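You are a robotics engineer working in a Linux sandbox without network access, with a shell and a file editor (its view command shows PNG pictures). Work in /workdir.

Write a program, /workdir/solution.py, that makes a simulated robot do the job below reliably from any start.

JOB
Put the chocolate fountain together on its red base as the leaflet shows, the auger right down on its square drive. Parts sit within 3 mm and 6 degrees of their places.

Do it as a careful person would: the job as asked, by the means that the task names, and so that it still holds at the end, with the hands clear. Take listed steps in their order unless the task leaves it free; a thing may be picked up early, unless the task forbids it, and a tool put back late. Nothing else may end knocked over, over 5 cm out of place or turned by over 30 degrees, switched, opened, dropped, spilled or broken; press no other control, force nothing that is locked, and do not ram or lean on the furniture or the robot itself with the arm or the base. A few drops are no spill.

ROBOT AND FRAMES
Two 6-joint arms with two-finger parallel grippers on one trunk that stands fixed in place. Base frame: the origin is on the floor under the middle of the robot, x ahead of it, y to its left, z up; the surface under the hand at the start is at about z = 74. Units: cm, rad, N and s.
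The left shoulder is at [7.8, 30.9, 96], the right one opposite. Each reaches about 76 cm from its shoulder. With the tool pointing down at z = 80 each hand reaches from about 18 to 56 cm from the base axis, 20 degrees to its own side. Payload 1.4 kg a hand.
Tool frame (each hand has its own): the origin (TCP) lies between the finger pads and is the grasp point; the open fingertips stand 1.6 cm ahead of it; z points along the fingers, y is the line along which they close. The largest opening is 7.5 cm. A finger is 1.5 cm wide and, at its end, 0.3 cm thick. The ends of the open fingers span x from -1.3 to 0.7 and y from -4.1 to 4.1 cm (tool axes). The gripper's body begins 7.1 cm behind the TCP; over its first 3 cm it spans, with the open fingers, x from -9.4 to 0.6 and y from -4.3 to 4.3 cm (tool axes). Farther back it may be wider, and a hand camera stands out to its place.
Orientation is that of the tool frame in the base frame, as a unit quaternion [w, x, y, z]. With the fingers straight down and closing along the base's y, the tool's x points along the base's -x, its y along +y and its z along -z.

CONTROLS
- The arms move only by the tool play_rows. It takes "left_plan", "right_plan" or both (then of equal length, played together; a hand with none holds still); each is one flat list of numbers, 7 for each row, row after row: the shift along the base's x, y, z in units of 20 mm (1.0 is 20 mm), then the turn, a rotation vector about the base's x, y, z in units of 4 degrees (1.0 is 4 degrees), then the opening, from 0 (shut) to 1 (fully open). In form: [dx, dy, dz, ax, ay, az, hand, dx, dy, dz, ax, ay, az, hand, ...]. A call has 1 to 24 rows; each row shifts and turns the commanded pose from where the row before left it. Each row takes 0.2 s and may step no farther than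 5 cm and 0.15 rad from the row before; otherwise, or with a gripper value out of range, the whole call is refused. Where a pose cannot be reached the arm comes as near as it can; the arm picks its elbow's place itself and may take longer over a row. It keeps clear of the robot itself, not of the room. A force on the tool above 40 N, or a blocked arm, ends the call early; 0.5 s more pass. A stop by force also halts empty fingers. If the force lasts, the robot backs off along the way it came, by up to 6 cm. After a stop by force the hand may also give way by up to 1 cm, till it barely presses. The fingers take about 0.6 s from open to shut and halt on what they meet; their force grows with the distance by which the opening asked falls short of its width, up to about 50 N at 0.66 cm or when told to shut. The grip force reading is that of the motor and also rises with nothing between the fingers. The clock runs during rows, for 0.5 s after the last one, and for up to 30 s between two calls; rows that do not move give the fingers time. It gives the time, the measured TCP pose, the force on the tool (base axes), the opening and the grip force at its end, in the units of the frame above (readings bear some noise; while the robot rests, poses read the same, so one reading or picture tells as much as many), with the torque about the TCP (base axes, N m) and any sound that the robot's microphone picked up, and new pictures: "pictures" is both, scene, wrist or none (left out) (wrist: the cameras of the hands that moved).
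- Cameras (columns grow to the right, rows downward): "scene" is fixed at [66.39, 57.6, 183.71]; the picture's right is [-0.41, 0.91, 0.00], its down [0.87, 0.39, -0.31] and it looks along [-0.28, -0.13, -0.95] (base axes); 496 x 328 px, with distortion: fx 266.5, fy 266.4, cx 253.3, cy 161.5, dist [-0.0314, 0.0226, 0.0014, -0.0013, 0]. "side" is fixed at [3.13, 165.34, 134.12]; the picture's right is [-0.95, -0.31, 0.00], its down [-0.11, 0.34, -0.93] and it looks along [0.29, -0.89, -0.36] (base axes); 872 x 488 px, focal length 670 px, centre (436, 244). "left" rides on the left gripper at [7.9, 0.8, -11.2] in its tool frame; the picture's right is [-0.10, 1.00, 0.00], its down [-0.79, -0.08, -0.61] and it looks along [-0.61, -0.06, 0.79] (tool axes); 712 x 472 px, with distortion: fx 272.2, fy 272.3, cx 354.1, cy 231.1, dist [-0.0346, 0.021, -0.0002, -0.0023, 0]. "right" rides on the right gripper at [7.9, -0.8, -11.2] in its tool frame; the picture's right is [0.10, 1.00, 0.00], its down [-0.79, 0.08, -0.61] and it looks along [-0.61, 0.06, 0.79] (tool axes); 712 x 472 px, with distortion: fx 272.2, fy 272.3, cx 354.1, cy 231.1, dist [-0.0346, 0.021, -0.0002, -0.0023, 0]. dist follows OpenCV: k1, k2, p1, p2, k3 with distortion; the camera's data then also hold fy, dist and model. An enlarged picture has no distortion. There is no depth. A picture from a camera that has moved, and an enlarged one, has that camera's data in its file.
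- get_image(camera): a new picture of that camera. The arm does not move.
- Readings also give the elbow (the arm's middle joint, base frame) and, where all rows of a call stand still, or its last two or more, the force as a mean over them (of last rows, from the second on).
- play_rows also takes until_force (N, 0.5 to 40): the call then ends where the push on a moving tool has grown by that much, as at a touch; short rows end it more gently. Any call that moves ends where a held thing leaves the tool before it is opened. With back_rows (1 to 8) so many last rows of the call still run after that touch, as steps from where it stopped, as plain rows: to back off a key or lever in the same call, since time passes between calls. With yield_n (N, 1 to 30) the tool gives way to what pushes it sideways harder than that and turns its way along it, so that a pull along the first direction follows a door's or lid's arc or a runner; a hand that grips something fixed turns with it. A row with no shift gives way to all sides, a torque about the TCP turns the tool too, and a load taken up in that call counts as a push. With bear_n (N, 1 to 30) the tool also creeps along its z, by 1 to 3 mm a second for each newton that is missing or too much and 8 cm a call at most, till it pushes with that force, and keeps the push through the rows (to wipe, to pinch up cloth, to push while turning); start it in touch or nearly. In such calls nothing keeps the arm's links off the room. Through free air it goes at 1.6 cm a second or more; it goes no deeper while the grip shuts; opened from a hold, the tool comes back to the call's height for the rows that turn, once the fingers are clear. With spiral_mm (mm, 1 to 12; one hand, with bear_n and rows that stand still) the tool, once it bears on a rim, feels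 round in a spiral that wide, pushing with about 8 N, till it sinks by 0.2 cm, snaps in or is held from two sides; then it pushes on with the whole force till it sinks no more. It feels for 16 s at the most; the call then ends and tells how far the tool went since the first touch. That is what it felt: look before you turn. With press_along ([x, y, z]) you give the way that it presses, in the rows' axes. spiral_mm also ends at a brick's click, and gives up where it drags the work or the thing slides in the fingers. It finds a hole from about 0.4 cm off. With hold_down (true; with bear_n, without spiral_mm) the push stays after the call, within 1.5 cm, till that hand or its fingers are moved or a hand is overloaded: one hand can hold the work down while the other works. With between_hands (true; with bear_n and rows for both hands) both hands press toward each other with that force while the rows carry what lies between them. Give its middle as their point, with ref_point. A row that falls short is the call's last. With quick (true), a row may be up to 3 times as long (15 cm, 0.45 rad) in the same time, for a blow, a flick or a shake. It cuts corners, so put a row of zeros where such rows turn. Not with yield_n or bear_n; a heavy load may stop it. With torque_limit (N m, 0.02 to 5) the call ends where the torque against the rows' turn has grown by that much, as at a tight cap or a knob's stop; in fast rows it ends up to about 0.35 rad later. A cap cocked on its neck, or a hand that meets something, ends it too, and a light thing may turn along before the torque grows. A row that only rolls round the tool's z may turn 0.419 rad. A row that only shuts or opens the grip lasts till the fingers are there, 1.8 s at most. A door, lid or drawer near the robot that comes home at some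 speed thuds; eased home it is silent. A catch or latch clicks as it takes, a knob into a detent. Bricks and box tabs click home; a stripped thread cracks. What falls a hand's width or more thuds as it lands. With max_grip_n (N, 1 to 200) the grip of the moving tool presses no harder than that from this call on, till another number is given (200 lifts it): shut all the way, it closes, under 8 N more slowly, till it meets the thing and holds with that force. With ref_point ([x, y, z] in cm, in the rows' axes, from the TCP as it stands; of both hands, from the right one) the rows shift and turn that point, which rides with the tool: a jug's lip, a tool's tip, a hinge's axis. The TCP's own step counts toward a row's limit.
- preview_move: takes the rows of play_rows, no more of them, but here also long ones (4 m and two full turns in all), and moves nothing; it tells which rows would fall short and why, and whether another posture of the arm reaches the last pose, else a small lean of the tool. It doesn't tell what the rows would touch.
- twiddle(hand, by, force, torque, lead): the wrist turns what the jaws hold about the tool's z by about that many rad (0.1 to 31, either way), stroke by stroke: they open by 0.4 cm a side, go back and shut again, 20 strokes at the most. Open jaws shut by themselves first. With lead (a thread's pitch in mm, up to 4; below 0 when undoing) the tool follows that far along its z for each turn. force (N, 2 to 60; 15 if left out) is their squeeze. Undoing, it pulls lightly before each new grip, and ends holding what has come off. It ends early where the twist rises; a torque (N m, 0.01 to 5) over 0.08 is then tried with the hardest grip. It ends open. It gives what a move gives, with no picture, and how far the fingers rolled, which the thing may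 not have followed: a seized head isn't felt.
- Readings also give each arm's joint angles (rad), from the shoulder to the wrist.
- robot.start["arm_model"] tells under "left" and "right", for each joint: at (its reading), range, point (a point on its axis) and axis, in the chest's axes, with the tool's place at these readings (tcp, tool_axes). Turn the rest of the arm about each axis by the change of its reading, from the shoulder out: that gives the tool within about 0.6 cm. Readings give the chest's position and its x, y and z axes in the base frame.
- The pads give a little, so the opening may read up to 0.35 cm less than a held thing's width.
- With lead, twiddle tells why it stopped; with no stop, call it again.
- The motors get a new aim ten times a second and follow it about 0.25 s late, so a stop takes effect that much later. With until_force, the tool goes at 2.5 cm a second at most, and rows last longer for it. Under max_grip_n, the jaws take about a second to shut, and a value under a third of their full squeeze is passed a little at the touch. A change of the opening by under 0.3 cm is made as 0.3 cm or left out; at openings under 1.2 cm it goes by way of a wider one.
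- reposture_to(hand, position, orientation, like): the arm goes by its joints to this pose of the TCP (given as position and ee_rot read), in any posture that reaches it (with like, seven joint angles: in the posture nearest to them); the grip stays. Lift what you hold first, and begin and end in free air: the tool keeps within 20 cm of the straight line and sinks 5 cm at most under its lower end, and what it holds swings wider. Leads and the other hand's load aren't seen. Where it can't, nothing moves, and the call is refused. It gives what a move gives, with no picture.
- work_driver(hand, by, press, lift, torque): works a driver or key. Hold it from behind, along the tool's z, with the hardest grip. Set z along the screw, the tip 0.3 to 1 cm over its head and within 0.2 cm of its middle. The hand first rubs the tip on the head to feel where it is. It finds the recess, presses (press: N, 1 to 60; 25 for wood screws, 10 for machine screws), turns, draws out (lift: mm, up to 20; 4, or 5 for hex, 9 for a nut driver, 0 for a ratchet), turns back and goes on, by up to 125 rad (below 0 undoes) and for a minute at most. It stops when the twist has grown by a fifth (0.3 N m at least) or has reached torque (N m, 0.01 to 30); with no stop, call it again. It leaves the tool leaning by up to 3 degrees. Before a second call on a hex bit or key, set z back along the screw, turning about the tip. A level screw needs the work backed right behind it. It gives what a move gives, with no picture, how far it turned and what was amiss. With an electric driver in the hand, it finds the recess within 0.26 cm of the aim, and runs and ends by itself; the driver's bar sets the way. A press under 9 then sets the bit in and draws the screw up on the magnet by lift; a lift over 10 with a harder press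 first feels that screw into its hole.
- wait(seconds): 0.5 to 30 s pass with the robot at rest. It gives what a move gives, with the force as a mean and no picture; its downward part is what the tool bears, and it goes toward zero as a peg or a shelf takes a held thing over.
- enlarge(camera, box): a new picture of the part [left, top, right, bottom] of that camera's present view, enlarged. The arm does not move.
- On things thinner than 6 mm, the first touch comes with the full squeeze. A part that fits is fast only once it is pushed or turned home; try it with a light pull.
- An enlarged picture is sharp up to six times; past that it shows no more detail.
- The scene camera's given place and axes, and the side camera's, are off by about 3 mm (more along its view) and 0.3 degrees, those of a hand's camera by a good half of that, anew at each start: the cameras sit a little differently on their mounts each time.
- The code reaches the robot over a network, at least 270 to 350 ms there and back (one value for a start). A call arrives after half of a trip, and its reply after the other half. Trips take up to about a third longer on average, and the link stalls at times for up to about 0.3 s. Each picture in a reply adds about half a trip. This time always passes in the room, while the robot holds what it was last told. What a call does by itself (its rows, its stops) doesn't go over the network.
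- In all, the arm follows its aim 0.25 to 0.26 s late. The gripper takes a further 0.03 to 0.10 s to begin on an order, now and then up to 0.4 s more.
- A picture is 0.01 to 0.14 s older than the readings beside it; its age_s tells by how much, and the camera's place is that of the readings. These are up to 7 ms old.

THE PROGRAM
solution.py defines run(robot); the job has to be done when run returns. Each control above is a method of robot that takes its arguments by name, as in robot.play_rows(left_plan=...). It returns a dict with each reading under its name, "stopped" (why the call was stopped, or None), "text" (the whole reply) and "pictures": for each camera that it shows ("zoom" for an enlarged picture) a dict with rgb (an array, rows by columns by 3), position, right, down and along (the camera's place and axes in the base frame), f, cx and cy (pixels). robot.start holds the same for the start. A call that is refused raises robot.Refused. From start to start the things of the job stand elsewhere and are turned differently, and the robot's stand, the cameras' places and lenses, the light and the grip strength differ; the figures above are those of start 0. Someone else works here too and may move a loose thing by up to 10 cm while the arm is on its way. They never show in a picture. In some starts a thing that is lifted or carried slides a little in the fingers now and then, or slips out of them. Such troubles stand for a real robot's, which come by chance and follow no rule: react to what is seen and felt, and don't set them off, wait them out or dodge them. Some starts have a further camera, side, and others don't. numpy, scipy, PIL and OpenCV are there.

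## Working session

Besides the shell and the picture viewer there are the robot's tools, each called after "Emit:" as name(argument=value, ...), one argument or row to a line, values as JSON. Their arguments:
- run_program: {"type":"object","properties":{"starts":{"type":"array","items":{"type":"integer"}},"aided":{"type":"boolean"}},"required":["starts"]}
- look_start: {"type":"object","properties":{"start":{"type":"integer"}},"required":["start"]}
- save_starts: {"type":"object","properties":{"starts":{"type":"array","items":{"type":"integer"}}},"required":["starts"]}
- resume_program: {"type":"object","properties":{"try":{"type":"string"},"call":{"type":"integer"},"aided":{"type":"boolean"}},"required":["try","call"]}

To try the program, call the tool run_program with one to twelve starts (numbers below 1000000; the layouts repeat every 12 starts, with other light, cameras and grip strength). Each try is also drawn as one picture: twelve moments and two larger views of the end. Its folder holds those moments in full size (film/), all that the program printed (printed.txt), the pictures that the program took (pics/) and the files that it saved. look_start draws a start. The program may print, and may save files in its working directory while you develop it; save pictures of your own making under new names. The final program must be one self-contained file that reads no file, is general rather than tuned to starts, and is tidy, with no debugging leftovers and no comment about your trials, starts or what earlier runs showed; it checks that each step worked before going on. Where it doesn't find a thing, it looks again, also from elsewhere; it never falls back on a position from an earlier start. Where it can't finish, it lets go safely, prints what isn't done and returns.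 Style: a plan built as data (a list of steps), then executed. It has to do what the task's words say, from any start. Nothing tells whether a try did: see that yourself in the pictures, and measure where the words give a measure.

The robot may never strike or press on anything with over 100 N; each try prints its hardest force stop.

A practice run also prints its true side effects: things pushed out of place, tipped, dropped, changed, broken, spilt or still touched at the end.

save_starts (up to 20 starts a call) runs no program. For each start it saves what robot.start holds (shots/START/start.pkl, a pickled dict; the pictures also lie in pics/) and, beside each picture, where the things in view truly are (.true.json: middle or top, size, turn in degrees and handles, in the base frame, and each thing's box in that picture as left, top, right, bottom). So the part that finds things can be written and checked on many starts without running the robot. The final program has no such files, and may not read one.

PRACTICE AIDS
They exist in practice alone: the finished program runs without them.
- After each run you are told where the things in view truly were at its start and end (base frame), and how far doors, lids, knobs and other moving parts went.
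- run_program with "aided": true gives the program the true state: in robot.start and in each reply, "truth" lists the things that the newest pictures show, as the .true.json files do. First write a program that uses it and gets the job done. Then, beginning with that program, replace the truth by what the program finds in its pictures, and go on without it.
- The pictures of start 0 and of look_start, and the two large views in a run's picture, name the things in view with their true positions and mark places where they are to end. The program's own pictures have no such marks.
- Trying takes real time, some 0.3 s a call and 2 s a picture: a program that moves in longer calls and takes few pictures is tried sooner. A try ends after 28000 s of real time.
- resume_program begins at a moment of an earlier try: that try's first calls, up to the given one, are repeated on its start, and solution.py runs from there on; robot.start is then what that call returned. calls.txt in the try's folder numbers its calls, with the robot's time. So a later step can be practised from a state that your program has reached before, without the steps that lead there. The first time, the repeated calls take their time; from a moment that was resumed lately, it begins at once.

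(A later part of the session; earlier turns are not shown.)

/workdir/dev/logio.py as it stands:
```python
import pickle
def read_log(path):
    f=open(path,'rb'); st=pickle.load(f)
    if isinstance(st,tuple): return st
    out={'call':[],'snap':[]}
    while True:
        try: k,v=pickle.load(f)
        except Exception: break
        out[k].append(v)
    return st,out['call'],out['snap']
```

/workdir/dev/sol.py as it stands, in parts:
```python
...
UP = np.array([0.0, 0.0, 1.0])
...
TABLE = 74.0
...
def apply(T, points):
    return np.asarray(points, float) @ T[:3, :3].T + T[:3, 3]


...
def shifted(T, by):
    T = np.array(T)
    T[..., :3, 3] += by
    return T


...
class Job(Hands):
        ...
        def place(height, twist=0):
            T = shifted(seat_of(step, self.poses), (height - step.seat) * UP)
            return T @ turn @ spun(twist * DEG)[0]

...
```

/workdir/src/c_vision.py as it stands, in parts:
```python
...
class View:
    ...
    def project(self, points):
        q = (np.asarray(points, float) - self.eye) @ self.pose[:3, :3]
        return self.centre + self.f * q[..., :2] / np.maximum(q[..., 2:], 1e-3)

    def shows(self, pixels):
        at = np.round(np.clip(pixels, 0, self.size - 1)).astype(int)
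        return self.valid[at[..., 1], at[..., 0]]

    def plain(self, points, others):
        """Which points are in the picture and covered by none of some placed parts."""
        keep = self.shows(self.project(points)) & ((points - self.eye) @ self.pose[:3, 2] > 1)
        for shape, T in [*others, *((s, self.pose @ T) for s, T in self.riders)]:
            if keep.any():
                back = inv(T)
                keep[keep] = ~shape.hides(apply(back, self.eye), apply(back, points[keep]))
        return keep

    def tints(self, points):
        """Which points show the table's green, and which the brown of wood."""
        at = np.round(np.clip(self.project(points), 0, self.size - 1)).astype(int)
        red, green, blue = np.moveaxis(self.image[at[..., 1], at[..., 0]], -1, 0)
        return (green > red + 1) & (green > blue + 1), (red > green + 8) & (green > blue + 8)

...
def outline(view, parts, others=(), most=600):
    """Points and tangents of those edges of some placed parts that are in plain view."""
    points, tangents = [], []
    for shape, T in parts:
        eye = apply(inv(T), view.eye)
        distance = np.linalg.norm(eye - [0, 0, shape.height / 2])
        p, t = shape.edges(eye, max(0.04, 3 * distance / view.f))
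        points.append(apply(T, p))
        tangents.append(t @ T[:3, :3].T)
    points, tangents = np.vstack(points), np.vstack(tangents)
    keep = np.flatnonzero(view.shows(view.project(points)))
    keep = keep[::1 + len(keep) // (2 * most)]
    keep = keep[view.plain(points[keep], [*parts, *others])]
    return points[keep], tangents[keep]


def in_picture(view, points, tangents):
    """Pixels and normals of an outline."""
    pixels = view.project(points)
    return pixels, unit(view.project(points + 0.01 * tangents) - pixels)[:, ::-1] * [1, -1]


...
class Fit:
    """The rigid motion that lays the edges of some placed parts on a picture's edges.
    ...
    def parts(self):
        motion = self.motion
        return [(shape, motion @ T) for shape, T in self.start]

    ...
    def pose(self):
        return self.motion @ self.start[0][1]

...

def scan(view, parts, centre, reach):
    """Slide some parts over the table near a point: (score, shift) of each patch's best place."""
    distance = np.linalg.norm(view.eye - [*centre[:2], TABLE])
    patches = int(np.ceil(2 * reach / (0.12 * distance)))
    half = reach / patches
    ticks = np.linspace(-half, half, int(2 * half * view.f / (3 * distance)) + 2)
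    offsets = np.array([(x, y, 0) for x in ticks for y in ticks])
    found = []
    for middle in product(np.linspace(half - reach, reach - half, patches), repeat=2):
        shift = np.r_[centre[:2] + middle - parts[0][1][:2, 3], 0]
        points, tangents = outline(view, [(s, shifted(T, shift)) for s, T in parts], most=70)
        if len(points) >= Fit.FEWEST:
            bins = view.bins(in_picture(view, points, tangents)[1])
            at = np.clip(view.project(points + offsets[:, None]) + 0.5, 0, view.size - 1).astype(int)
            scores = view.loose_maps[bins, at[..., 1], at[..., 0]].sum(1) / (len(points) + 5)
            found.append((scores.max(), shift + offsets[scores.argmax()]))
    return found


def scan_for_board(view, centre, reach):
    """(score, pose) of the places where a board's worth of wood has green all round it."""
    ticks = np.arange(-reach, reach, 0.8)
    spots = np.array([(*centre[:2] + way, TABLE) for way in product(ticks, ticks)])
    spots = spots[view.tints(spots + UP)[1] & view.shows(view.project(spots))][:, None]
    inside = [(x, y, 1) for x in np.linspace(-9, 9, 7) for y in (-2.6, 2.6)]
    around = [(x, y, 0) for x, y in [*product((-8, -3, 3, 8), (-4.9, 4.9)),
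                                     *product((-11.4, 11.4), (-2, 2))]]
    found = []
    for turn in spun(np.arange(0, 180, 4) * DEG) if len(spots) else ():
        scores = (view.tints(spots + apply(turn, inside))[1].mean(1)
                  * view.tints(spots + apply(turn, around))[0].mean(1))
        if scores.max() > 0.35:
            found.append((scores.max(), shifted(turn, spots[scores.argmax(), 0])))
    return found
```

```bash
cd /workdir && cat src/g_world.py src/z_run.py dev/hook.py
```

```text
# -------------------------------------------------------- what is where

def lying(height, tilt):
    return spun(np.arange(0, 360, 6) * DEG) @ pose([0, 0, height], rot([0, tilt * DEG, 0]))


# The ways in which each thing may rest, in groups that are tried one after the other, and by
# how much its height may differ.
UPRIGHT = spun(0)
RESTS = {
    "base": [UPRIGHT], "bowl": [UPRIGHT], "large": [UPRIGHT], "middle": [UPRIGHT],
    "small": [UPRIGHT], "board": [()],
    "auger": [shifted(spun(np.arange(0, 360, 45) * DEG), UP)],
    "tower": [shifted(UPRIGHT, 0.5 * UP), lying(2.83, 94.4)], "crown": [UPRIGHT],
}
HEIGHT_DOUBT = {"tower": 0.5, "auger": 0.2}
YAW_DOUBT = {"board": 3, "auger": 15, "drive": 5}
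GOOD = 0.5
WHOLE_TABLE = np.array([52.0, 20, TABLE]), 72


class World:
    """The things' poses and the arms' errors, kept together in one Kalman filter."""

    def __init__(self, robot):
        self.robot = robot
        self.arms = [Arm(robot, side) for side in ("left", "right")]
        self.poses, self.fountain = {}, ["base"]
        self.slots, size = {}, 0
        for key in [*self.arms, *SHAPES]:
            count = Arm.ERRORS if key in self.arms else 6
            self.slots[key], size = np.arange(size, size + count), size + count
        self.doubt = np.zeros((size, size))
        for arm in self.arms:
            self.forget(arm, arm.first_doubt())

    def forget(self, key, doubt, follows=None):
        """Give something a fresh doubt, added to that of the thing it stands on, if any."""
        slot = self.slots[key]
        source = slot if follows is None else self.slots[follows]
        carry = np.diag([1, 1, 1, 0, 0, 0]) if follows else np.zeros((len(slot), len(slot)))
        self.doubt[slot] = carry @ self.doubt[source]
        self.doubt[:, slot] = self.doubt[:, source] @ carry
        self.doubt[np.ix_(slot, slot)] += doubt

    def looseness(self, name, T, sideways):
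        """The doubt of a thing that rests somewhere."""
        upright = lean(T) < 0.5
        return spread([sideways, sideways, HEIGHT_DOUBT.get(name, 0.02) if upright else 0.03],
                      [0.1, 0.1, YAW_DOUBT.get(name, 0.1) if upright else 3])

    def put(self, name, T, sideways):
        """Note that a thing rests on the table."""
        self.poses[name] = T
        self.forget(name, self.looseness(name, T, sideways))

    def fix(self, name, T):
        """Note that a part is fitted on the base."""
        self.poses[name] = T
        self.fountain += [name] * (name not in self.fountain)
        self.forget(name, spread([0.07, 0.07, 0.05], [0.3, 0.3, YAW_DOUBT.get(name, 0.1)]), "base")

    def remove(self, name):
        self.poses.pop(name, None)
        self.fountain = [fitted for fitted in self.fountain if fitted != name]

    def others(self, *names):
        return [(SHAPES[name], T) for name, T in self.poses.items() if name not in names]

    def group(self, name):
        """A thing with what is fitted on it."""
        return self.fountain if name == "base" else [name]

    # The hand cameras.

    def hand_view(self, arm):
        view = View(self.robot.get_image(camera=arm.side)["pictures"][arm.side])
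        view.pose = arm.tool @ arm.mount
        view.riders = [(solid, inv(arm.mount)) for solid in gripper_solids(arm.width)]
        return view

    def drift(self, arm):
        """Allow for the hand's error changing as it moves, and for things being nudged."""
        keep, slot = np.exp(-arm.travel / 0.5), self.slots[arm][Arm.DRIFT]
        arm.errors[Arm.DRIFT] *= keep
        arm.travel = 0.0
        self.doubt[slot] *= keep
        self.doubt[:, slot] *= keep
        self.doubt[np.ix_(slot, slot)] += (1 - keep ** 2) * DRIFT
        for name, axis in product(self.poses, (0, 1)):
            slot = [self.slots[each][axis] for each in self.group(name)]
            self.doubt[np.ix_(slot, slot)] += 0.015 ** 2

    def predict(self, arm, view, name):
        """A fit that starts where a thing should show, and that twist's slopes by the state."""
        T = self.poses[name]
        slopes = np.zeros((6, len(self.doubt)))
        slopes[:, self.slots[name]], slopes[:, self.slots[arm]] = np.eye(6), -arm.slopes(T[:3, 3])
        sight = T[:3, 3] + SHAPES[name].height / 2 * T[:3, 2] - view.eye
        unmodelled = spread(0.02 + 0.001 * np.linalg.norm(sight), 0.3)
        unmodelled[:3, :3] += np.outer(sight, sight) * 0.005 ** 2
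        return Fit(view, [(SHAPES[name], T)], slopes @ self.doubt @ slopes.T + unmodelled,
                   self.others(name)), slopes

    def absorb(self, arm, fit, slopes):
        """Correct the whole state by one thing's fit."""
        gain = self.doubt @ slopes.T @ fit.stiffness
        change = gain @ fit.twist
        self.doubt = self.doubt - gain @ (fit.prior - fit.doubt) @ gain.T
        self.doubt = (self.doubt + self.doubt.T) / 2
        for each in self.arms:
            each.errors += change[self.slots[each]]
        for name, T in self.poses.items():
            self.poses[name] = twisted(change[self.slots[name]], T[:3, 3]) @ T
        fit.view.pose = arm.tool @ arm.mount

    def check_hold(self, arm, view):
        """Find the held part in the hand, where it may have slid."""
        tool, shape = arm.tool, SHAPES[arm.load]
        T = tool @ arm.hold
        axes = lever(tool[:3, 3], T[:3, 3]) @ np.kron(np.eye(2), tool[:3, :3])
        twirl = np.r_[0, 0, 0, T[:3, 2]] * YAW_DOUBT.get(arm.load, 0) * DEG / 6
        fits = []
        for slide in (1, 5):
            prior = axes @ spread(np.array([0.12, 0.1, 0.12]) * slide, [1, 1.5 * slide, 1]) @ axes.T
            fits.append(Fit(view, [(shape, T)], prior + np.outer(twirl, twirl),
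                            self.others()).search())
        fit = fits[1] if fits[1].support > fits[0].support + 0.08 else fits[0]
        if fit.support > 0.8 * GOOD:
            arm.hold = inv(tool) @ fit.pose
        view.riders.append((shape, inv(arm.mount) @ arm.hold))
        return fit

    def look(self, arm):
        """Take a picture with a hand's camera and learn from it; gives it and each thing's fit."""
        self.drift(arm)
        view = self.hand_view(arm)
        fits = {arm.load: self.check_hold(arm, view)} if arm.load else {}
        sizes = {name: len(outline(view, [(SHAPES[name], T)], self.others(name))[0])
                 for name, T in self.poses.items() if np.linalg.norm(T[:3, 3] - view.eye) < 55}
        for name in sorted(sizes, key=sizes.get, reverse=True):
            if sizes[name] >= 25:
                fit, slopes = self.predict(arm, view, name)
                fits[name] = fit = fit.search()
                if fit.merit > 0.9 * GOOD:
                    self.absorb(arm, fit, slopes)
        return view, fits

    # Searching.

    def scene_view(self):
        view = View(self.robot.get_image(camera="scene")["pictures"]["scene"])
        for arm in self.arms:
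            (centres,), radii = arm.balls(arm.tool[None], arm.width)
            upper = np.linspace(centres[-1], arm.chain.hub, 6)
            view.riders.append((Balls(np.vstack([centres, upper]), np.r_[radii, [4.3] * 6] + 0.5),
                                inv(view.pose)))
        return view

    def enlarged(self, camera, view, parts, border):
        """A close view of some placed parts through a camera that has taken a view."""
        pixels = view.project([apply(T, z * UP) + (shape.radius + border) * np.array([x, y, 0])
                               for shape, T in parts for z in (0, shape.height)
                               for x, y in product((-1, 1), repeat=2)])
        share = np.clip((np.ptp(pixels, axis=0) / view.size).max(), 1 / 6, 1)
        corner = np.clip((pixels.min(0) + pixels.max(0) - share * view.size) / 2, 0,
                         (1 - share) * view.size)
        box = [int(v) for v in (*corner, *(corner + share * view.size))]
        close = View(self.robot.enlarge(camera=camera, box=box)["pictures"]["zoom"])
        close.pose, close.riders = view.pose, view.riders
        return close

    def is_free(self, name, T):
        """Whether a thing could be at a pose, for all the things known."""
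        middle = apply(T, BULK[name].height / 2 * UP)
        for other, P in self.poses.items():
            if other not in self.group(name) and "board" not in (name, other):
                gap = np.hypot(*(apply(P, BULK[other].height / 2 * UP) - middle)[:2])
                if gap < 0.8 * (BULK[name].radius + BULK[other].radius):
                    return False
        return min(np.linalg.norm(middle - arm.chain.hub) for arm in self.arms) < 86

    def credit(self, view, fit):
        """A fit's merit, less if it has no table round it, as a drawing on the leaflet has not."""
        shape, T = fit.parts[0]
        ring = spun(TURNS)[:, :3, 0] * (shape.radius + 1.5) + [*T[:2, 3], TABLE]
        ring = ring[view.plain(ring, fit.parts + fit.others)]
        green = view.tints(ring)[0].mean() if len(ring) > 8 else 1
        return fit.merit - 0.5 * max(0.6 - green, 0)

    def hunt(self, name, camera, view, centre, reach):
        """Seek a thing on the table near a point, checking the likeliest places close up."""
        names = self.group(name)
        own = [(SHAPES[n], inv(self.poses[name]) @ self.poses[n] if n != name else np.eye(4))
               for n in names]
        others, best = self.others(*names), (GOOD, None)
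        for rests in RESTS[name]:
            seeds, fits = scan_for_board(view, centre, reach) if name == "board" else [], []
            for rest in rests:
                rest = shifted(rest, TABLE * UP)
                parts = [(shape, rest @ T) for shape, T in own]
                seeds += [(score, shifted(rest, shift))
                          for score, shift in scan(view, parts, centre, reach)]
            for _, T in sorted(seeds, key=lambda seed: -seed[0]):
                if self.is_free(name, T) and all(np.linalg.norm(T - fit.pose) > 2 for fit in fits):
                    fits.append(Fit(view, [(shape, T @ P) for shape, P in own],
                                    self.looseness(name, T, 0.5), others).refine())
                    if len(fits) == 10:
                        break
            for fit in sorted(fits, key=lambda fit: -self.credit(view, fit))[:3]:
                if best[0] < GOOD + 0.15:
                    close = self.enlarged(camera, view, fit.parts, 2.5) if camera else view
                    fit = Fit(close, fit.parts, self.looseness(name, fit.pose, 0.5), others).search()
                    best = max(best, (self.credit(view, fit), fit), key=lambda found: found[0])
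            if best[0] > GOOD + 0.15:
                break
        return best[1]

    def adopt(self, name, fit):
        """Take on the pose of a thing that was found, and of what is fitted on it."""
        self.put(name, fit.pose, 0.5)
        for fitted, (_, T) in list(zip(self.group(name), fit.parts))[1:]:
            self.fix(fitted, T)
        if name == "base":
            self.remove("drive")

    def survey(self, names):
        """Seek things with the scene camera; gives those that it did not find."""
        view, missing = self.scene_view(), []
        for name in names:
            on_board = name == "auger" and "board" in self.poses
            place = (self.poses["board"][:3, 3], 7) if on_board else WHOLE_TABLE
            fit = self.hunt(name, "scene", view, *place)
            if fit:
                self.adopt(name, fit)
            else:
                missing.append(name)
        return missing

    def find_drive(self, arm, view):
        """Read how the square drive is turned, from a hand's view of the base."""
        T = shifted(pose(self.poses["base"][:3, 3]), 8.7 * UP)
        close = self.enlarged(arm.side, view, [(SHAPES["drive"], T)], 1.5)
        fit = max((Fit(close, [(SHAPES["drive"], T @ turn)], spread([0.12, 0.12, 0.05], [0.2, 0.2, 6])).search()
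                   for turn in spun(np.arange(0, 90, 10) * DEG)), key=lambda fit: fit.merit)
        if fit.merit > 0.8 * GOOD:
            self.fix("drive", pose(T[:3, 3], rot(yaw(fit.pose) * UP)))
        return fit


# -------------------------------------------------------------- the whole job

def ground_of(poses):
    """The part of the table that the things show to be there."""
    feet = [T[:2, 3] + way * BULK[name].radius * (name != "board")
            for name, T in poses.items() for way in spun(TURNS)[:, :2, 0]]
    return Solid([(x, y, z) for x, y in feet for z in (0, 2 * TABLE)])


def arrange(job, steps, ground):
    """Move those parts that no hand could take straight to their places when their turn comes."""
    arms, poses, later = job.arms, job.poses, dict(job.poses)
    for step in steps:
        seating = {arm: seating_costs(arm, step, later) for arm in arms}
        for _ in range(3):
            later[step.part] = poses[step.part]
            cost = direct_way(step, poses[step.part], later, seating).cost
            if cost < 7:
                break
            choice, spot = way_round(arms, step, poses, later, ground)
            if spot is not None and choice.cost < cost + 3:
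                job.take(step, choice)
                job.set_down(choice.arm, step, spot)
            elif cost > 12:
                choice, spot = way_nearer(arms, step, poses, ground)
                if spot is None:
                    break
                job.slide(step, choice, spot)
        later[step.part] = seat_of(step, later)


def fit_part(job, step):
    """Take a part, unless a hand has it already, and put it in its place."""
    arm = next((arm for arm in job.arms if arm.load), None)
    if arm is None:
        if step.twists:
            base = job.poses["base"][:3, 3]
            near = min(job.arms, key=lambda arm: np.linalg.norm(arm.chain.hub - base))
            job.calibrate(near, "base")
            job.read_drive(near)
        seating = {arm: seating_costs(arm, step, job.poses) for arm in job.arms}
        choice = direct_way(step, job.poses[step.part], job.poses, seating)
        if choice.cost == np.inf:
            raise Setback(f"no hand can take the {step.part} to its place")
        arm = choice.arm
        job.calibrate(arm, "base")
        job.take(step, choice)
    job.seat(arm, step)


def carry_out(job, steps, ground):
    """Do the first of some steps, trying again after setbacks."""
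    lost = None
    for _ in range(8):
        try:
            if lost:
                job.find([lost])
                lost = None
            if not any(arm.load for arm in job.arms):
                arrange(job, steps, ground)
            return fit_part(job, steps[0])
        except Setback as setback:
            print(f"{steps[0].part}: {setback}")
            lost = setback.name if isinstance(setback, Lost) else lost
    raise Setback("too many setbacks")


def run(robot):
    job, steps = Job(robot), list(PLAN)
    try:
        job.find(list(RESTS))
        ground = ground_of(job.poses)
        while steps:
            carry_out(job, steps, ground)
            steps.pop(0)
    except (Setback, robot.Refused) as reason:
        print(f"Not fitted: {', '.join(step.part for step in steps)} ({reason})")
    for arm in job.arms:
        if not arm.load and arm not in job.parked:
            job.park(arm)
    job.world.scene_view()


# ---- development hook
import pickle, time, os, traceback
class Tap:
    def __init__(s, robot):
        s.r, s.start, s.Refused, s.log, s.truth, s.n = robot, robot.start, robot.Refused, [], {}, 0
        s.file = open('log.pkl', 'wb'); pickle.dump(robot.start, s.file); s.note(robot.start); s.spent = {}; s.time = 0; s.last = robot.start
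    def note(s, r):
        for t in r.get('truth') or []: s.truth[t['name']] = t
        s.fresh = {t['name'] for t in r.get('truth') or []}
    def __getattr__(s, name):
        def call(**k):
            t0 = time.time(); r = getattr(s.r, name)(**k); s.n += 1; s.spent[name] = s.spent.get(name, 0) + time.time() - t0
            if r.get('pictures'): s.note(r)
            keep = dict(r); keep['pictures'] = {c: {**p, 'rgb': cv2.imencode('.png', p['rgb'])[1]} for c, p in (r.get('pictures') or {}).items()}
            pickle.dump(('call', (name, k, keep)), s.file); s.last = r; s.time = r.get('time_s', getattr(s, 'time', 0))
            if r.get('stopped'): print('   STOPPED', s.n, r['stopped'])
            return r
        return call
LONG={'base':'fountain base','bowl':'fountain bowl','auger':'fountain auger','tower':'fountain tower','large':'large fountain tier','middle':'middle fountain tier','small':'small fountain tier','crown':'fountain crown','board':'peg board'}
def versus(tap, name, T):
    t = tap.truth.get(LONG.get(name))
    if t is None: return ''
    c = apply(T, [0, 0, t['size'][2] / 2]); g = np.array(t['centre'], float)
    if name == 'base': g[:2] += rot([0, 0, t['yaw'] * DEG])[:2, 1] * 0.4
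    return f"err{np.round(c - g, 2).tolist()} tilt {lean(T) / DEG:.1f}/{t['tilt']}" + (f" yaw {wrap(yaw(T) - t['yaw'] * DEG) / DEG:.0f}" if name in ('auger', 'board') else '')
def overlay(view, fits, fn):
    im = cv2.resize(np.clip((view.image / 16) ** 2 - 12, 0, 255).astype(np.uint8), None, fx=1.5, fy=1.5, interpolation=cv2.INTER_CUBIC)
    for name, (parts, others, col, txt) in fits.items():
        p, _ = outline(view, parts, others)
        px = (view.project(p) + .5) * 1.5 - .5
        for a in px: cv2.circle(im, tuple((a * 16).astype(int)), 8, col, -1, cv2.LINE_AA, 4)
        if len(px): cv2.putText(im, txt, tuple(px.mean(0).astype(int)), 0, .45, (255, 255, 0), 1, cv2.LINE_AA)
    cv2.putText(im, fn, (4, 14), 0, .5, (255, 255, 0), 1, cv2.LINE_AA)
    cv2.imwrite(fn, im[..., ::-1], [cv2.IMWRITE_JPEG_QUALITY, 85])
def snapshot(w):
    return dict(poses=dict(w.poses), doubt=w.doubt.copy(), fountain=list(w.fountain), arms=[{k: copy(v) for k, v in a.__dict__.items() if k not in ('robot', 'chain', 'grip')} for a in w.arms])
SNAPS = []
_look = World.look
def look(self, arm, *a, **k):
    tap = self.robot; pickle.dump(('snap', (tap.n, arm.side, snapshot(self))), tap.file); before = arm.tool; hold = arm.hold
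    view, fits = _look(self, arm, *a, **k)
    d = arm.tool[:3, 3] - before[:3, 3]
    print(f"  look {tap.n} {arm.side[0]} w{arm.width} {np.round(arm.tool[:3, 3], 1).tolist()} corr {np.round(d, 2).tolist()} {np.linalg.norm(rotvec(arm.tool[:3, :3] @ before[:3, :3].T)) / DEG:.2f}deg", ' '.join(f"{n}:{f.support:.2f}/{f.count}" for n, f in fits.items()))
    if arm.load and hold is not None:
        T = arm.tool @ arm.hold
        print(f"      held {arm.load} off seat {np.round((T - seat_of(next(s for s in PLAN if s.part == arm.load), self.poses))[:3, 3], 2).tolist()} moved {np.round(arm.tool[:3, :3] @ (arm.hold - hold)[:3, 3], 2).tolist()} {np.linalg.norm(rotvec(arm.hold[:3, :3] @ hold[:3, :3].T)) / DEG:.1f}deg", versus(tap, arm.load, T) if LONG[arm.load] in tap.fresh else '', '|', versus(tap, self.fountain[-1], self.poses[self.fountain[-1]]).split(' tilt')[0])
    riders = view.riders; view.riders = riders[:4]; show = {}
    for n, f in fits.items():
        T = arm.tool @ arm.hold if n == arm.load else self.poses.get(n, f.pose)
        show[n] = ([(SHAPES[n], T)], self.others(n) + ([(SHAPES[arm.load], arm.tool @ arm.hold)] if arm.load and n != arm.load else []), (0, 255, 255) if n == arm.load else (255, 0, 255) if f.merit > .45 else (255, 0, 0), f"{n} {f.support:.2f}")
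    overlay(view, show, f"look{tap.n:04d}.jpg"); view.riders = riders
    return view, fits
World.look = look
_search = Fit.search
def _hunt(self, name, *a, _h=World.hunt, **k):
    seen = []
    def search(f, *aa, **kk):
        r = _search(f, *aa, **kk); seen.append(r); return r
    Fit.search = search; t0 = time.time()
    try: ok = _h(self, name, *a, **k)
    finally: Fit.search = _search
    print(f"  hunt {self.robot.n} {name} {bool(ok)} {time.time() - t0:.1f}s", [(np.round(f.pose[:2, 3]).tolist(), round(f.merit, 2)) for f in seen], versus(self.robot, name, ok.pose) if ok else '')
    return ok
World.hunt = _hunt
def _trace(cls, name):
    f = getattr(cls, name)
    def g(self, *a, **k):
        tap = getattr(self, 'world', self).robot
        def s(x):
            if isinstance(x, Choice): return f"{x.arm.side} t{np.arccos(-x.grasp[2, 2]) / DEG:.0f} c{x.cost:.1f} touch{x.grip.touch}"
            if isinstance(x, Step): return x.part
            if isinstance(x, Arm): return x.side
            if isinstance(x, np.ndarray): return np.round(x[:3, 3], 2).tolist() if x.shape == (4, 4) else ''
            return '' if callable(x) or isinstance(x, View) else round(x, 2) if isinstance(x, float) else x
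        print(f"{name} {tap.n} t={getattr(tap, 'time', 0):.0f}", *[s(x) for x in a]); r = f(self, *a, **k)
        if name == 'inspect': print('   inspect', round(r.merit, 2), r.count, np.round(r.twist[:3], 2), round(lean(r.pose) / DEG, 1))
        if name == 'find_drive': print('   drive', round(r.merit, 2), round(yaw(r.pose) / DEG % 90, 1), np.round(r.twist, 2)); overlay(r.view, {'d': (r.parts, [], (255, 0, 255), '')}, f'look{tap.n:04d}_drive.jpg')
        
        return r
    setattr(cls, name, g)
for _n in 'take set_down slide seat thread home inspect park find chase'.split(): _trace(Job, _n)
_trace(World, 'find_drive')
_carry = Arm.carry
def carry(self, T, pace=0.7, learn=True):
    _carry(self, T, pace, learn); d = self.held - T
    print(f"        carry {self.robot.n} z{T[2, 3] - 74:.2f} miss {np.round(d[:3, 3] * 10).astype(int).tolist()}{'' if learn else ' *'}")
Arm.carry = carry
_run = run
def run(robot):
    tap = Tap(robot); t0 = time.time()
    try: _run(tap)
    except Exception: print(traceback.format_exc())
    finally:
        print(f'real {time.time() - t0:.0f}s calls {tap.n} cpu {time.process_time():.0f}', {k: round(v) for k, v in tap.spent.items()})
        tap.file.close()
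```

```bash
cd /workdir && cat src/h_skills.py
```

```text
# ------------------------------------------------------------ getting about

def perch(arm, bearing):
    """A pose high up and close to the shoulder."""
    return pose(arm.chain.hub * [1, 1, 0] + [30 * np.cos(bearing), 30 * np.sin(bearing), 111],
                tool_axes(bearing, 35 * DEG))


def bearing_of(arm, point):
    return np.arctan2(*(point[:2] - arm.chain.hub[:2])[::-1])


def vantage(arm, point, poses, distance, aside=0.0):
    """A free tool pose from which the hand's camera shows a point clear of the fingers."""
    sight, tools, costs = rot([0, -17 * DEG, 0]) @ UP, [], []
    for tilt, turn, far in product(range(0, 50, 8), range(-45, 46, 15), (1, 1.2, 1.45, 1.8)):
        R = tool_axes(bearing_of(arm, point) + turn * DEG, tilt * DEG)
        tools.append(pose(point - R @ (far * distance * sight + arm.mount[:3, 3]), R))
        costs.append(0.02 * tilt + 0.03 * abs(turn - aside) + 4 * (far - 1))
    tools = np.array(tools)
    costs = costs + strain(arm, tools)
    costs[room(arm, tools, arm.width, poses, load=arm.burden).min(0) < arm.margin + 0.5] = np.inf
    if not np.isfinite(costs).any():
        raise Setback(f"the {arm.side} hand cannot look there")
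    return tools[costs.argmin()]


class Hands:
    """The moves and looks that all the work is made of."""

    def __init__(self, robot):
        self.world = World(robot)
        self.arms, self.poses = self.world.arms, self.world.poses
        self.parked = set()

    def go(self, arm, goal):
        """Travel clear of the things, with the other arm out of the way."""
        for other in set(self.arms) - self.parked - {arm}:
            self.park(other)
        self.travel(arm, goal)

    def travel(self, arm, goal):
        self.parked.discard(arm)
        arm.follow(route(arm, goal, self.poses))

    def park(self, arm, bearing=95):
        """Swing an arm out to its own side."""
        rest, start = perch(arm, np.sign(arm.chain.hub[1]) * bearing * DEG), arm.tool
        if self.poses:
            self.travel(arm, rest)
        else:
            high = perch(arm, bearing_of(arm, start[:3, 3]))
            arm.follow(np.vstack([arm.line(start, high, 3), arm.line(high, rest, 3.5)]))
        self.parked.add(arm)

    def look(self, arm, wanted=None):
        """Look with a hand, and follow up things that are no longer where they were."""
        view, fits = self.world.look(arm)
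        for name, fit in fits.items():
            fitted = name in self.world.fountain
            gone = all(f.merit < 0.7 * GOOD for n, f in fits.items()
                       if n in self.world.group("base" if fitted else name))
            needed = name == wanted or fitted and wanted in self.world.fountain
            if gone and name not in (arm.load, "board") and fit.count > (25 if needed else 70):
                self.chase("base" if fitted else name, view, needed)
        return view, fits

    def chase(self, name, view, needed):
        before = self.poses[name]
        fit = self.world.hunt(name, None, view, before[:3, 3], 11)
        if fit and (needed or fit.merit > GOOD + 0.15 and np.linalg.norm(fit.pose - before) > 1.5):
            self.world.adopt(name, fit)
            if needed or not any(arm.load for arm in self.arms):
                raise Setback(f"the {name} has been moved")
        elif needed:
            raise Lost(name)

    def view_from_above(self, arm, name, distance=32, aside=0.0):
        middle = apply(self.poses[name], SHAPES[name].height / 2 * UP)
        self.go(arm, vantage(arm, middle, self.poses, distance, aside))
        return self.look(arm, name)

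    def calibrate(self, arm, name):
        """Learn an arm's errors from some looks before it goes near anything."""
        if arm.margin > Arm.CLOSE:
            for aside in (-25, 25):
                self.view_from_above(arm, name, 36, aside)
            arm.margin = Arm.CLOSE

    def find(self, names):
        """Seek things with the scene camera, moving the arms elsewhere where that fails."""
        for bearing in (95, 135, 60):
            for arm in self.arms:
                if bearing != 95 or arm not in self.parked:
                    self.park(arm, bearing)
            names = self.world.survey(names)
            if not names:
                return
        raise Setback("cannot find: " + ", ".join(names))


# ------------------------------------------------------------ handling parts

class Job(Hands):
    """Taking parts, moving them about the table and fitting them."""

    def close_in(self, step, choice):
        """Bring the open fingers round a part, looking on the way."""
        arm, name = choice.arm, step.part
        arm.move(backed(self.poses[name] @ choice.grasp, 0.35), 1.5)
        for _ in range(3):
            self.look(arm, name)
            start = arm.tool[:3, 3]
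            arm.settle(self.poses[name] @ choice.grasp, (0.18, 0.13), choice.grip.touch)
            if np.linalg.norm(arm.tool[:3, 3] - start) < 0.6:
                break

    def take(self, step, choice, lift=True):
        """Grip a part and lift it free."""
        arm, name, grip = choice.arm, step.part, choice.grip
        self.calibrate(arm, name)
        arm.open_to(grip.width + OPENING)
        self.go(arm, backed(self.poses[name] @ choice.grasp))
        self.look(arm, name)
        entry = arm.tool
        try:
            self.close_in(step, choice)
            hold = inv(arm.tool) @ self.poses[name]
            arm.open_to(0)
            if abs(arm.width - grip.width + 0.15) > 0.45:
                raise Setback(f"the {name} is not between the fingers")
        except Setback:
            arm.open_to(grip.width + OPENING)
            arm.move(entry, 1.2)
            raise
        rise = rise_of(step, self.poses[name], self.poses)
        arm.load, arm.grip = name, grip
        arm.hold = shifted(hold, [0, -apply(hold, grip.height * UP)[1], 0])
        self.world.remove(name)
        if lift:
            arm.carry(shifted(arm.held, rise * UP), 0.8)
        self.look(arm)

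    def let_go(self, arm):
        """Open the fingers and draw the hand away."""
        arm.relax()
        arm.load = None
        arm.open_to(arm.grip.width + OPENING)
        arm.move(backed(arm.tool), 1.2)

    def best_turn(self, arm, step, T, by=5):
        """How to turn a held part about its axis so that the hand can leave it at a pose."""
        turns = spun(np.arange(0, 360, by) * DEG)
        costs = handling(arm, step, T, T @ turns @ inv(arm.hold), arm.grip.width, self.poses)
        if not np.isfinite(costs).any():
            raise Setback(f"the {step.part} cannot be put there as it is held")
        return turns[costs.argmin()]

    def set_down(self, arm, step, spot):
        """Stand the held part on the table."""
        spot = spot @ self.best_turn(arm, step, spot)
        self.go(arm, shifted(spot, 2.6 * UP) @ inv(arm.hold))
        self.look(arm)
        arm.carry(shifted(spot, 0.6 * UP))
        arm.carry(shifted(spot, -0.3 * UP), 0.4, learn=False)
        self.leave(arm)

    def leave(self, arm):
        """Let go of a part that stands on the table, and see where it is."""
        name, T = arm.load, arm.held
        self.world.put(name, pose([*T[:2, 3], TABLE], rot(yaw(T) * UP)), 0.4)
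        self.let_go(arm)
        self.look(arm, name)

    def slide(self, step, choice, spot):
        """Pinch a part that is too far away to be lifted, and draw it over the table."""
        arm, way = choice.arm, (spot - self.poses[step.part])[:3, 3]
        self.take(step, choice, lift=False)
        arm.carry(shifted(arm.held, way))
        self.leave(arm)

    def read_drive(self, arm):
        """Look at the square drive from close by."""
        top = shifted(self.poses["base"], 9.5 * UP)[:3, 3]
        for aside in (0, 30, -30):
            if "drive" not in self.poses:
                self.go(arm, vantage(arm, top, self.poses, 20, aside))
                self.world.find_drive(arm, self.look(arm, "base")[0])

    def stand_off(self, arm, tool):
        """A pose short of another, from where the load does not hide what is under that one."""
        back = -unit(tool[:3, 2] * [1, 1, 0])
        tools = np.array([shifted(tool, far * back + high * UP)
                          for far in (10, 7, 4, 0) for high in (2, 5, 0)])
        fine = np.isfinite(strain(arm, tools)) & (
            room(arm, tools, arm.width, self.poses, load=arm.burden).min(0) > 1.4)
        return tools[fine.argmax()] if fine.any() else tool

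    def seat(self, arm, step):
        """Bring the held part over the base, lower it through each narrow place and let go."""
        turn = self.best_turn(arm, step, seat_of(step, self.poses), 90 if step.twists else 5)

        def place(height, twist=0):
            T = shifted(seat_of(step, self.poses), (height - step.seat) * UP)
            return T @ turn @ spun(twist * DEG)[0]

        above = step.gates[0][0] + 1.6
        self.go(arm, self.stand_off(arm, place(above) @ inv(arm.hold)))
        self.look(arm, "base")
        self.go(arm, place(above) @ inv(arm.hold))
        try:
            for gate in step.gates:
                self.thread(arm, step, place, *gate)
        except Setback:
            if arm.load:
                arm.carry(shifted(arm.held, max((place(above) - arm.held)[2, 3], 0.1) * UP))
            raise
        self.world.remove("drive")
        self.world.fix(step.part, pose(place(step.seat)[:3, 3], rot(yaw(arm.held) * UP)))
        self.let_go(arm)
        self.inspect(arm, step)

    def sink(self, arm, place, height, stroke=1.3, learn=True):
        """Lower the held part in strokes; tells whether it got there without catching."""
        start = (arm.held - place(0))[2, 3]
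        count = int(np.ceil(max(start - height, 0) / stroke))
        for aim in np.linspace(start, height, count + 1)[1:]:
            arm.carry(place(aim), learn=learn)
            if (arm.held - place(aim))[2, 3] > 0.45:
                return False
        return True

    def thread(self, arm, step, place, gate, leeway):
        """Pass a narrow place, and go home if it is the last.

        The joints run true only while they keep their direction, so the part glides down on its
        aim, and goes back up for a fresh run if it is off the axis or catches.
        """
        last = gate == step.gates[-1][0]
        for attempt in range(14):
            twists = step.twists or (0,)
            aimed = partial(place, twist=twists[attempt % len(twists)])
            self.sink(arm, aimed, gate + 1.6)
            self.look(arm, "base")
            for height in (1.1, 0.7, 0.35) if last else (0.7,):
                arm.carry(aimed(gate + height))
            if np.hypot(*(arm.held - aimed(0))[:2, 3]) < leeway * (1.1 + 0.15 * attempt):
                arm.carry(aimed(gate - 0.6), learn=False)
                if last:
                    self.look(arm)
                if (arm.held - aimed(gate))[2, 3] < -0.25 and (not last or self.home(arm, step, aimed)):
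                    return
            arm.carry(aimed(gate + 1.9))
        raise Setback(f"the {step.part} does not go down")

    def home(self, arm, step, place):
        """Press the held part lightly to its seat; tells whether it is there."""
        self.sink(arm, place, step.seat + 0.2, learn=False)
        for press in (0.2, 0.5):
            arm.carry(place(step.seat - press), learn=False)
            self.look(arm)
            if (arm.held - place(step.seat))[2, 3] < 0.2 and lean(arm.held) < 4 * DEG:
                return True
        return False

    def inspect(self, arm, step):
        """Check with the fingers clear that a part sits in its place."""
        name, view = step.part, self.look(arm)[0]
        T, loose = self.poses[name], spread([0.12, 0.12, 0.6], [3, 3, YAW_DOUBT.get(name, 0)])
        fit = Fit(view, [(SHAPES[name], T)], loose, self.world.others(name)).search()
        if fit.count < 40:
            return fit
        if fit.merit < 0.8 * GOOD:
            self.world.remove(name)
            raise Lost(name)
        if abs(fit.twist[2]) > 0.35 or lean(fit.pose) > 5 * DEG:
            self.world.remove(name)
            self.world.put(name, fit.pose, 0.2)
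            raise Setback(f"the {name} does not sit in its place")
        return fit
```

View /workdir/start0/pics/000_side.png

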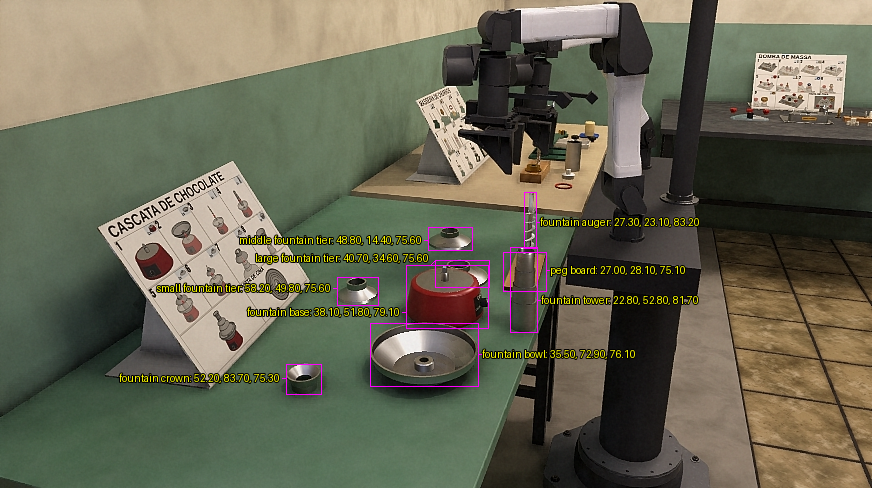

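```bash
cd /workdir && cat dev/util.py dev/replay.py dev/plantest.py dev/an26.py dev/an31.py; ls dev runs shots | head -120; nproc; free -g
```

```text
import sys,pickle,json,time,glob,os
sys.path.insert(0,'/workdir/dev')
from sol import *
from logio import read_log
from PIL import Image
np.set_printoptions(suppress=True,linewidth=200,precision=2)
NAMES={'fountain base':'base','fountain bowl':'bowl','fountain auger':'auger','fountain tower':'tower','large fountain tier':'large','middle fountain tier':'middle','small fountain tier':'small','fountain crown':'crown','peg board':'board'}
def true_things(lst):
    out={}
    for t in lst:
        n=NAMES.get(t['name'])
        if n and t['tilt']<3: out[n]=pose([*t['centre'][:2],t['foot_top_z'][0]],rot([0,0,t['yaw']*DEG]))@pose([0,0.4*(n=='base'),0])
    return out
def read_pose(r,side):
    q=r[side+'_ee_rot']; return pose(r[side+'_position'],Rotation.from_quat([q[1],q[2],q[3],q[0]]).as_matrix())
def rgb_of(view): return np.clip((view.image/16)**2-12,0,255).astype(np.uint8)
def draw(view,parts,im=None,col=(255,0,255),k=1,others=()):
    if im is None: im=cv2.resize(rgb_of(view),None,fx=k,fy=k,interpolation=cv2.INTER_CUBIC)
    if parts:
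        p,_=outline(view,parts,others,most=3000)
        for a in (view.project(p)+.5)*k-.5: cv2.circle(im,tuple((a*16).astype(int)),8,col,-1,cv2.LINE_AA,4)
    return im
def tile(ims,out,cols=2,scale=1):
    H=max(i.shape[0] for i in ims);W=max(i.shape[1] for i in ims);M=np.zeros((H*((len(ims)+cols-1)//cols),W*cols,3),np.uint8)
    for k,i in enumerate(ims): M[k//cols*H:k//cols*H+i.shape[0],k%cols*W:k%cols*W+i.shape[1]]=i
    if scale!=1: M=cv2.resize(M,None,fx=scale,fy=scale,interpolation=cv2.INTER_AREA)
    Image.fromarray(M).save(out)
def start_of(i):
    s=pickle.load(open(f'/workdir/shots/{i}/start.pkl','rb')); L={}
    for f in glob.glob(f'/workdir/shots/{i}/pics/*.true.json'):
        for t in json.load(open(f))['things']: L[t['name']]=t
    s['truth']=list(L.values()); return s
class Stub:
    def __init__(s,start): s.start=start
def load(d):
    d=glob.glob('/workdir/runs/%03d_start%s'%(int(str(d).split('/')[0]),(str(d).split('/')+['*'])[1]))[0]
    st,log,snaps=read_log(d+'/log.pkl')
    def pic(n):
        """picture of call number n (1-based, as printed)"""
        p=dict(list(log[n-1][2]['pictures'].values())[0]); p['rgb']=cv2.imdecode(p['rgb'],1); return p
    return st,log,snaps,pic
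def world_at(st,snap):
    w=World(Stub(st)); w.poses.update(snap['poses']); w.doubt=snap['doubt'].copy(); w.fountain=list(snap['fountain'])
    for a,d in zip(w.arms,snap['arms']): a.__dict__.update({k:copy(v) for k,v in d.items()})
    return w
def paint(view,parts,others=(),k=2,width=.7):
    im=cv2.resize(rgb_of(view),None,fx=k,fy=k,interpolation=cv2.INTER_CUBIC)
    p,t=outline(view,parts,others); px,n=in_picture(view,p,t); o,s=view.find_edges(px,n,2); l=(s*np.exp(-.5*(o/width)**2)).max(1)
    for a,v in zip((px+.5)*k-.5,l): cv2.circle(im,tuple((a*16).astype(int)),12,(int(255*(1-v)),0,int(255*v)),-1,cv2.LINE_AA,4)
    return im
"""replay.py RUNDIR [upto]: run solution.py against the logged replies (in /tmp/replay)."""
import sys,pickle,os,cv2,numpy as np
sys.path.insert(0,'/workdir')
import solution
from logio import read_log
class End(BaseException): pass
class Fake:
    class Refused(Exception): pass
    def __init__(s,d,upto=10**9): s.start,s.log,s.snaps=read_log(d+'/log.pkl'); s.i=0; s.upto=upto
    def __getattr__(s,name):
        def call(**k):
            if s.i>=min(len(s.log),s.upto) or s.log[s.i][0]!=name: print('END of replay at',s.i,name); raise End()
            r=dict(s.log[s.i][2]); s.i+=1
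            r['pictures']={c:{**p,'rgb':cv2.imdecode(p['rgb'],1)} for c,p in r['pictures'].items()}
            return r
        return call
if __name__=='__main__':
    f=Fake(os.path.abspath(sys.argv[1]),*map(int,sys.argv[2:])); os.makedirs('/tmp/replay',exist_ok=True); os.chdir('/tmp/replay')
    try: solution.run(f)
    except End: pass
from util import *
import sys
def layout(i):
    s=start_of(i); P=true_things(s['truth'])
    if 'tower' not in P: P['tower']=pose([33.1,-24.3,76.2],rot([0,0,-93*DEG])@rot([0,94*DEG,0])@rot([0,0,0]))@pose([0,0,-7.7])
    return s,P
def desc(c,T):
    G=T@c.grasp; b=np.arctan2(*(G[:2,3]-c.arm.chain.hub[:2])[::-1])
    return f"{c.arm.side[0]} t{np.arccos(-c.grasp[2,2])/DEG:.0f} h{wrap(np.arctan2(-G[0,1],G[1,1])-b)/DEG:.0f} c{c.cost:.1f}"
if __name__=='__main__':
  for i in map(int,sys.argv[1:]):
    t0=time.time(); s,P=layout(i); arms=[Arm(Stub(s),x) for x in('left','right')]; ground=ground_of(P); out=[]
    for k,step in enumerate(PLAN):
        later=dict(P)
        for st in PLAN[k:]:
            seating={a:seating_costs(a,st,later) for a in arms}
            c=direct_way(st,later[st.part],later,seating)
            if c.cost>7:
                c2,spot=way_round(arms,st,P,later,ground)
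                if spot is None:
                    c3,spot=way_nearer(arms,st,P,ground)
                    if spot is not None:
                        out.append(f"[drag {st.part} {desc(c3,P[st.part])} short {(c3.grip.touch[2]-1.3)/.87:.1f} by {(spot-P[st.part])[:2,3]}]"); P[st.part]=later[st.part]=spot
                        c=direct_way(st,later[st.part],later,seating)
                        c2,spot=way_round(arms,st,P,later,ground) if c.cost>7 else (c,None)
                if c2.cost<c.cost+3 and spot is not None:
                    out.append(f"[stage {st.part} (was {c.cost:.1f}) {desc(c2,P[st.part])} -> {spot[:2,3]}]"); P[st.part]=later[st.part]=spot
            later[st.part]=seat_of(st,later)
        c=direct_way(step,P[step.part],P,{a:seating_costs(a,step,P) for a in arms})
        out.append(f"{step.part}: {desc(c,P[step.part])}")
        P[step.part]=seat_of(step,P)
    print(i,f'{time.time()-t0:.0f}s',' | '.join(out),flush=True)
from util import *
ims=[]
for run,n,rests,true in (('16/2',5,RESTS['tower'][0],(29.9,-6.7)),('16/0',119,RESTS['tower'][1],(27.1,64.4))):
    st,log,snaps,pic=load(run); v=View(pic(n)); seeds=[]
    print([ (i+1,l[0]) for i,l in enumerate(log[n-2:n+1],n-2)])
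    for rest in rests:
        rest=shifted(rest,TABLE*UP); seeds+=[(s,shifted(rest,sh)) for s,sh in scan(v,[(SHAPES['tower'],rest)],*WHOLE_TABLE)]
    seeds.sort(key=lambda s:-s[0])
    d=[np.linalg.norm(apply(T,7.7*UP)[:2]-true) for s,T in seeds]
    near=[(i,round(seeds[i][0],2),round(d[i],1)) for i in range(len(d)) if d[i]<2.5][:5]
    print(run,near,[round(s,2) for s,_ in seeds[:12]],v.grain)
    T=seeds[near[0][0]][1] if near else shifted(rests[0],[*true,74.5])
    f=Fit(v,[(SHAPES['tower'],T)],spread([.5,.5,.5],[.1,.1,3])).refine(); print(f.merit,f.pose[:3,3])
    im=paint(v,f.parts,k=8); c=(v.project(apply(T,7.7*UP))*8).astype(int); ims.append(im[c[1]-300:c[1]+300,c[0]-300:c[0]+300])
    im=draw(v,[],k=2)
    for s,T in seeds[:30]: im=draw(v,[(SHAPES['tower'],T)],im,k=2)
    ims.append(im)
tile(ims,'/tmp/a.png',2)
from util import *
import re
for s in range(12):
    run=f'16/{s}'; st,log,snaps,pic=load(run)
    txt=open(f'/workdir/runs/016_start{s}/printed.txt').read()
    N=int(re.search(r'take (\d+) t=\d+ auger',txt).group(1))
    i=[k for k,x in enumerate(snaps) if x[0]>=N][0]
    for j in (i,i+1):
        n,side,_=snaps[j]; w=world_at(st,snaps[j+1][2]); a=[x for x in w.arms if x.side==side][0]
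        if 'auger' not in w.poses: continue
        a0=[x for x in snaps[j][2]['arms'] if x['side']==side][0]; a.q,a.slack,a.width=a0['q'],a0['slack'],a0['width']
        v=View(pic(n+1)); v.pose=a.tool@a.mount; v.riders=[(x,inv(a.mount)) for x in gripper_solids(a.width)]
        tr=[t for t in st['truth'] if 'auger' in t['name']] or [t for t in log[n][2]['truth'] if 'auger' in t['name']]
        T=w.poses['auger']; t=time.time()
        fits=[Fit(v,[(SHAPES['auger'],T@turn)],spread([.3,.3,.15],[.3,.3,8]),w.others('auger')).search() for turn in spun(TURNS[::2])]
        fits.sort(key=lambda f:-f.merit)
        e=lambda P: round(wrap(yaw(P)-tr[0]['yaw']*DEG)/DEG)
        print(run,n+1,'ekf',e(T),round(T[2,3],2),[(e(f.pose),round(f.merit,2)) for f in fits[:5]],round(fits[0].pose[2,3],2),f'{time.time()-t:.1f}s')
dev:
an1.py
an10.py
an11.py
an12.py
an13.py
an14.py
an15.py
an16.py
an17.py
an18.py
an19.py
an2.py
an20.py
an21.py
an22.py
an23.py
an24.py
an25.py
an26.py
an27.py
an28.py
an29.py
an3.py
an30.py
an31.py
an4.py
an5.py
an6.py
an7.py
an8.py
an9.py
boardtest.py
ed.py
exp1.py
exp2.py
exp3.py
exp4.py
exp5.py
geo0.py
hook.py
kin0.py
logio.py
meas.py
plantest.py
replay.py
routetest.py
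sol.py
util.py

runs:
002_start1
003_start1
004_start8
006_start2
006_start8
007_start0
008_start10
008_start8
009_start3
009_start5
010_start0
011_start1
012_start1
013_start1
014_start1
015_start0
015_start8
016_start0
016_start1
016_start10
016_start11
016_start2
016_start3
016_start4
016_start5
016_start6
016_start7
016_start8
016_start9

shots:
0
1
10
104
11
116
12
13
14
15
16
17
18
19
2
20
21
22
23
3
32
4
44
5
56
6
68
7
8
80
9
92
2
               total        used        free      shared  buff/cache   available
Mem:               3           0           3           0           0           3
Swap:              0           0           0
```

```bash
cd /workdir && cat dev/ed.py && cp -r src /workdir/dev/src_016 && PYTHONPATH=dev python3 - <<'EOF'
from ed import *
import re
# ---- vision
s=open('src/c_vision.py').read()
s=s.replace('''    def tints(self, points):''','''    def uncovered(self, others):
        """A mask of the pixels that are well clear of some placed parts."""
        pixels = np.dstack(np.meshgrid(*(np.arange(1, size, 3) for size in self.size)))
        rays = np.dstack([(pixels - self.centre) / self.f, np.ones(pixels.shape[:2])])
        mask = self.plain(apply(self.pose, 200 * rays.reshape(-1, 3)), others)
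        mask = cv2.resize(mask.reshape(rays.shape[:2]).astype(np.uint8), self.valid.shape[::-1])
        return cv2.erode(mask, np.ones((5, 5), np.uint8))

    def tints(self, points):''')
a=s.index('def scan(view'); b=s.index('def scan_for_board')
s=s[:a]+'''def table_spots(view, centre, reach):
    """Points of the table round a centre, a few pixels apart."""
    ticks = np.arange(-reach, reach, 2.6 * np.linalg.norm(view.eye - [*centre[:2], TABLE]) / view.f)
    spots = np.array([(*centre[:2] + way, TABLE) for way in product(ticks, ticks)])
    return spots[view.shows(view.project(spots))]


def scan(view, maps, parts, spots):
    """Slide the middle of some parts over spots: (score, shift) of each patch's best place."""
    shape, T = parts[0]
    shifts = (spots - apply(T, shape.height / 2 * UP)) * [1, 1, 0]
    side = 0.12 * np.linalg.norm(view.eye - spots.mean(0))
    patches, found = np.floor(spots / side) @ [1000, 1, 0], []
    for patch in np.unique(patches):
        near = shifts[patches == patch]
        shift = near.mean(0)
        points, tangents = outline(view, [(s, shifted(T, shift)) for s, T in parts], most=70)
        if len(points) >= Fit.FEWEST:
            bins = view.bins(in_picture(view, points, tangents)[1])
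            at = view.pixel(points + (near - shift)[:, None])
            scores = maps[(bins, *at)].sum(1) / (len(points) + 5)
            found.append((scores.max(), near[scores.argmax()]))
    return found


def scan_for_board(view, spots):
    """(score, pose) of the places where a board's worth of wood has green all round it."""
    spots = spots[view.tints(spots + UP)[1]][:, None]
'''+s[s.index('    inside = [(x, y, 1)'):]
s=s.replace('''    def shows(self, pixels):
        at = np.round(np.clip(pixels, 0, self.size - 1)).astype(int)
        return self.valid[at[..., 1], at[..., 0]]
''','''    def pixel(self, points):
        """Row and column of the nearest pixel to each point."""
        at = np.round(np.clip(self.project(points), 0, self.size - 1)).astype(int)
        return at[..., 1], at[..., 0]

    def shows(self, points):
        return self.valid[self.pixel(points)] & ((points - self.eye) @ self.pose[:3, 2] > 1)
''')
s=s.replace('''keep = self.shows(self.project(points)) & ((points - self.eye) @ self.pose[:3, 2] > 1)''','keep = self.shows(points)')
s=s.replace('''        at = np.round(np.clip(self.project(points), 0, self.size - 1)).astype(int)
        red, green, blue = np.moveaxis(self.image[at[..., 1], at[..., 0]], -1, 0)''','''        red, green, blue = np.moveaxis(self.image[self.pixel(points)], -1, 0)''')
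s=s.replace('view.shows(view.project(points))','view.shows(points)').replace('view.shows(view.project(spots))','view.shows(spots)')
open('src/c_vision.py','w').write(s)
EOF
grep -n "shows(" src/*.py dev/hook.py dev/util.py
```

```text
def sub(path, old, new, count=1):
    path='/workdir/'+path; s=open(path).read(); assert old in s, (path, old); open(path,'w').write(s.replace(old,new,count))
def between(path, a, b, new):
    path='/workdir/'+path; s=open(path).read(); i=s.index(a); j=s.index(b,i) if b else len(s); open(path,'w').write(s[:i]+new+s[j:])
src/c_vision.py:61:    def shows(self, points):
src/c_vision.py:66:        keep = self.shows(points)
src/c_vision.py:137:    keep = np.flatnonzero(view.shows(points))
src/c_vision.py:273:    return spots[view.shows(spots)]
```

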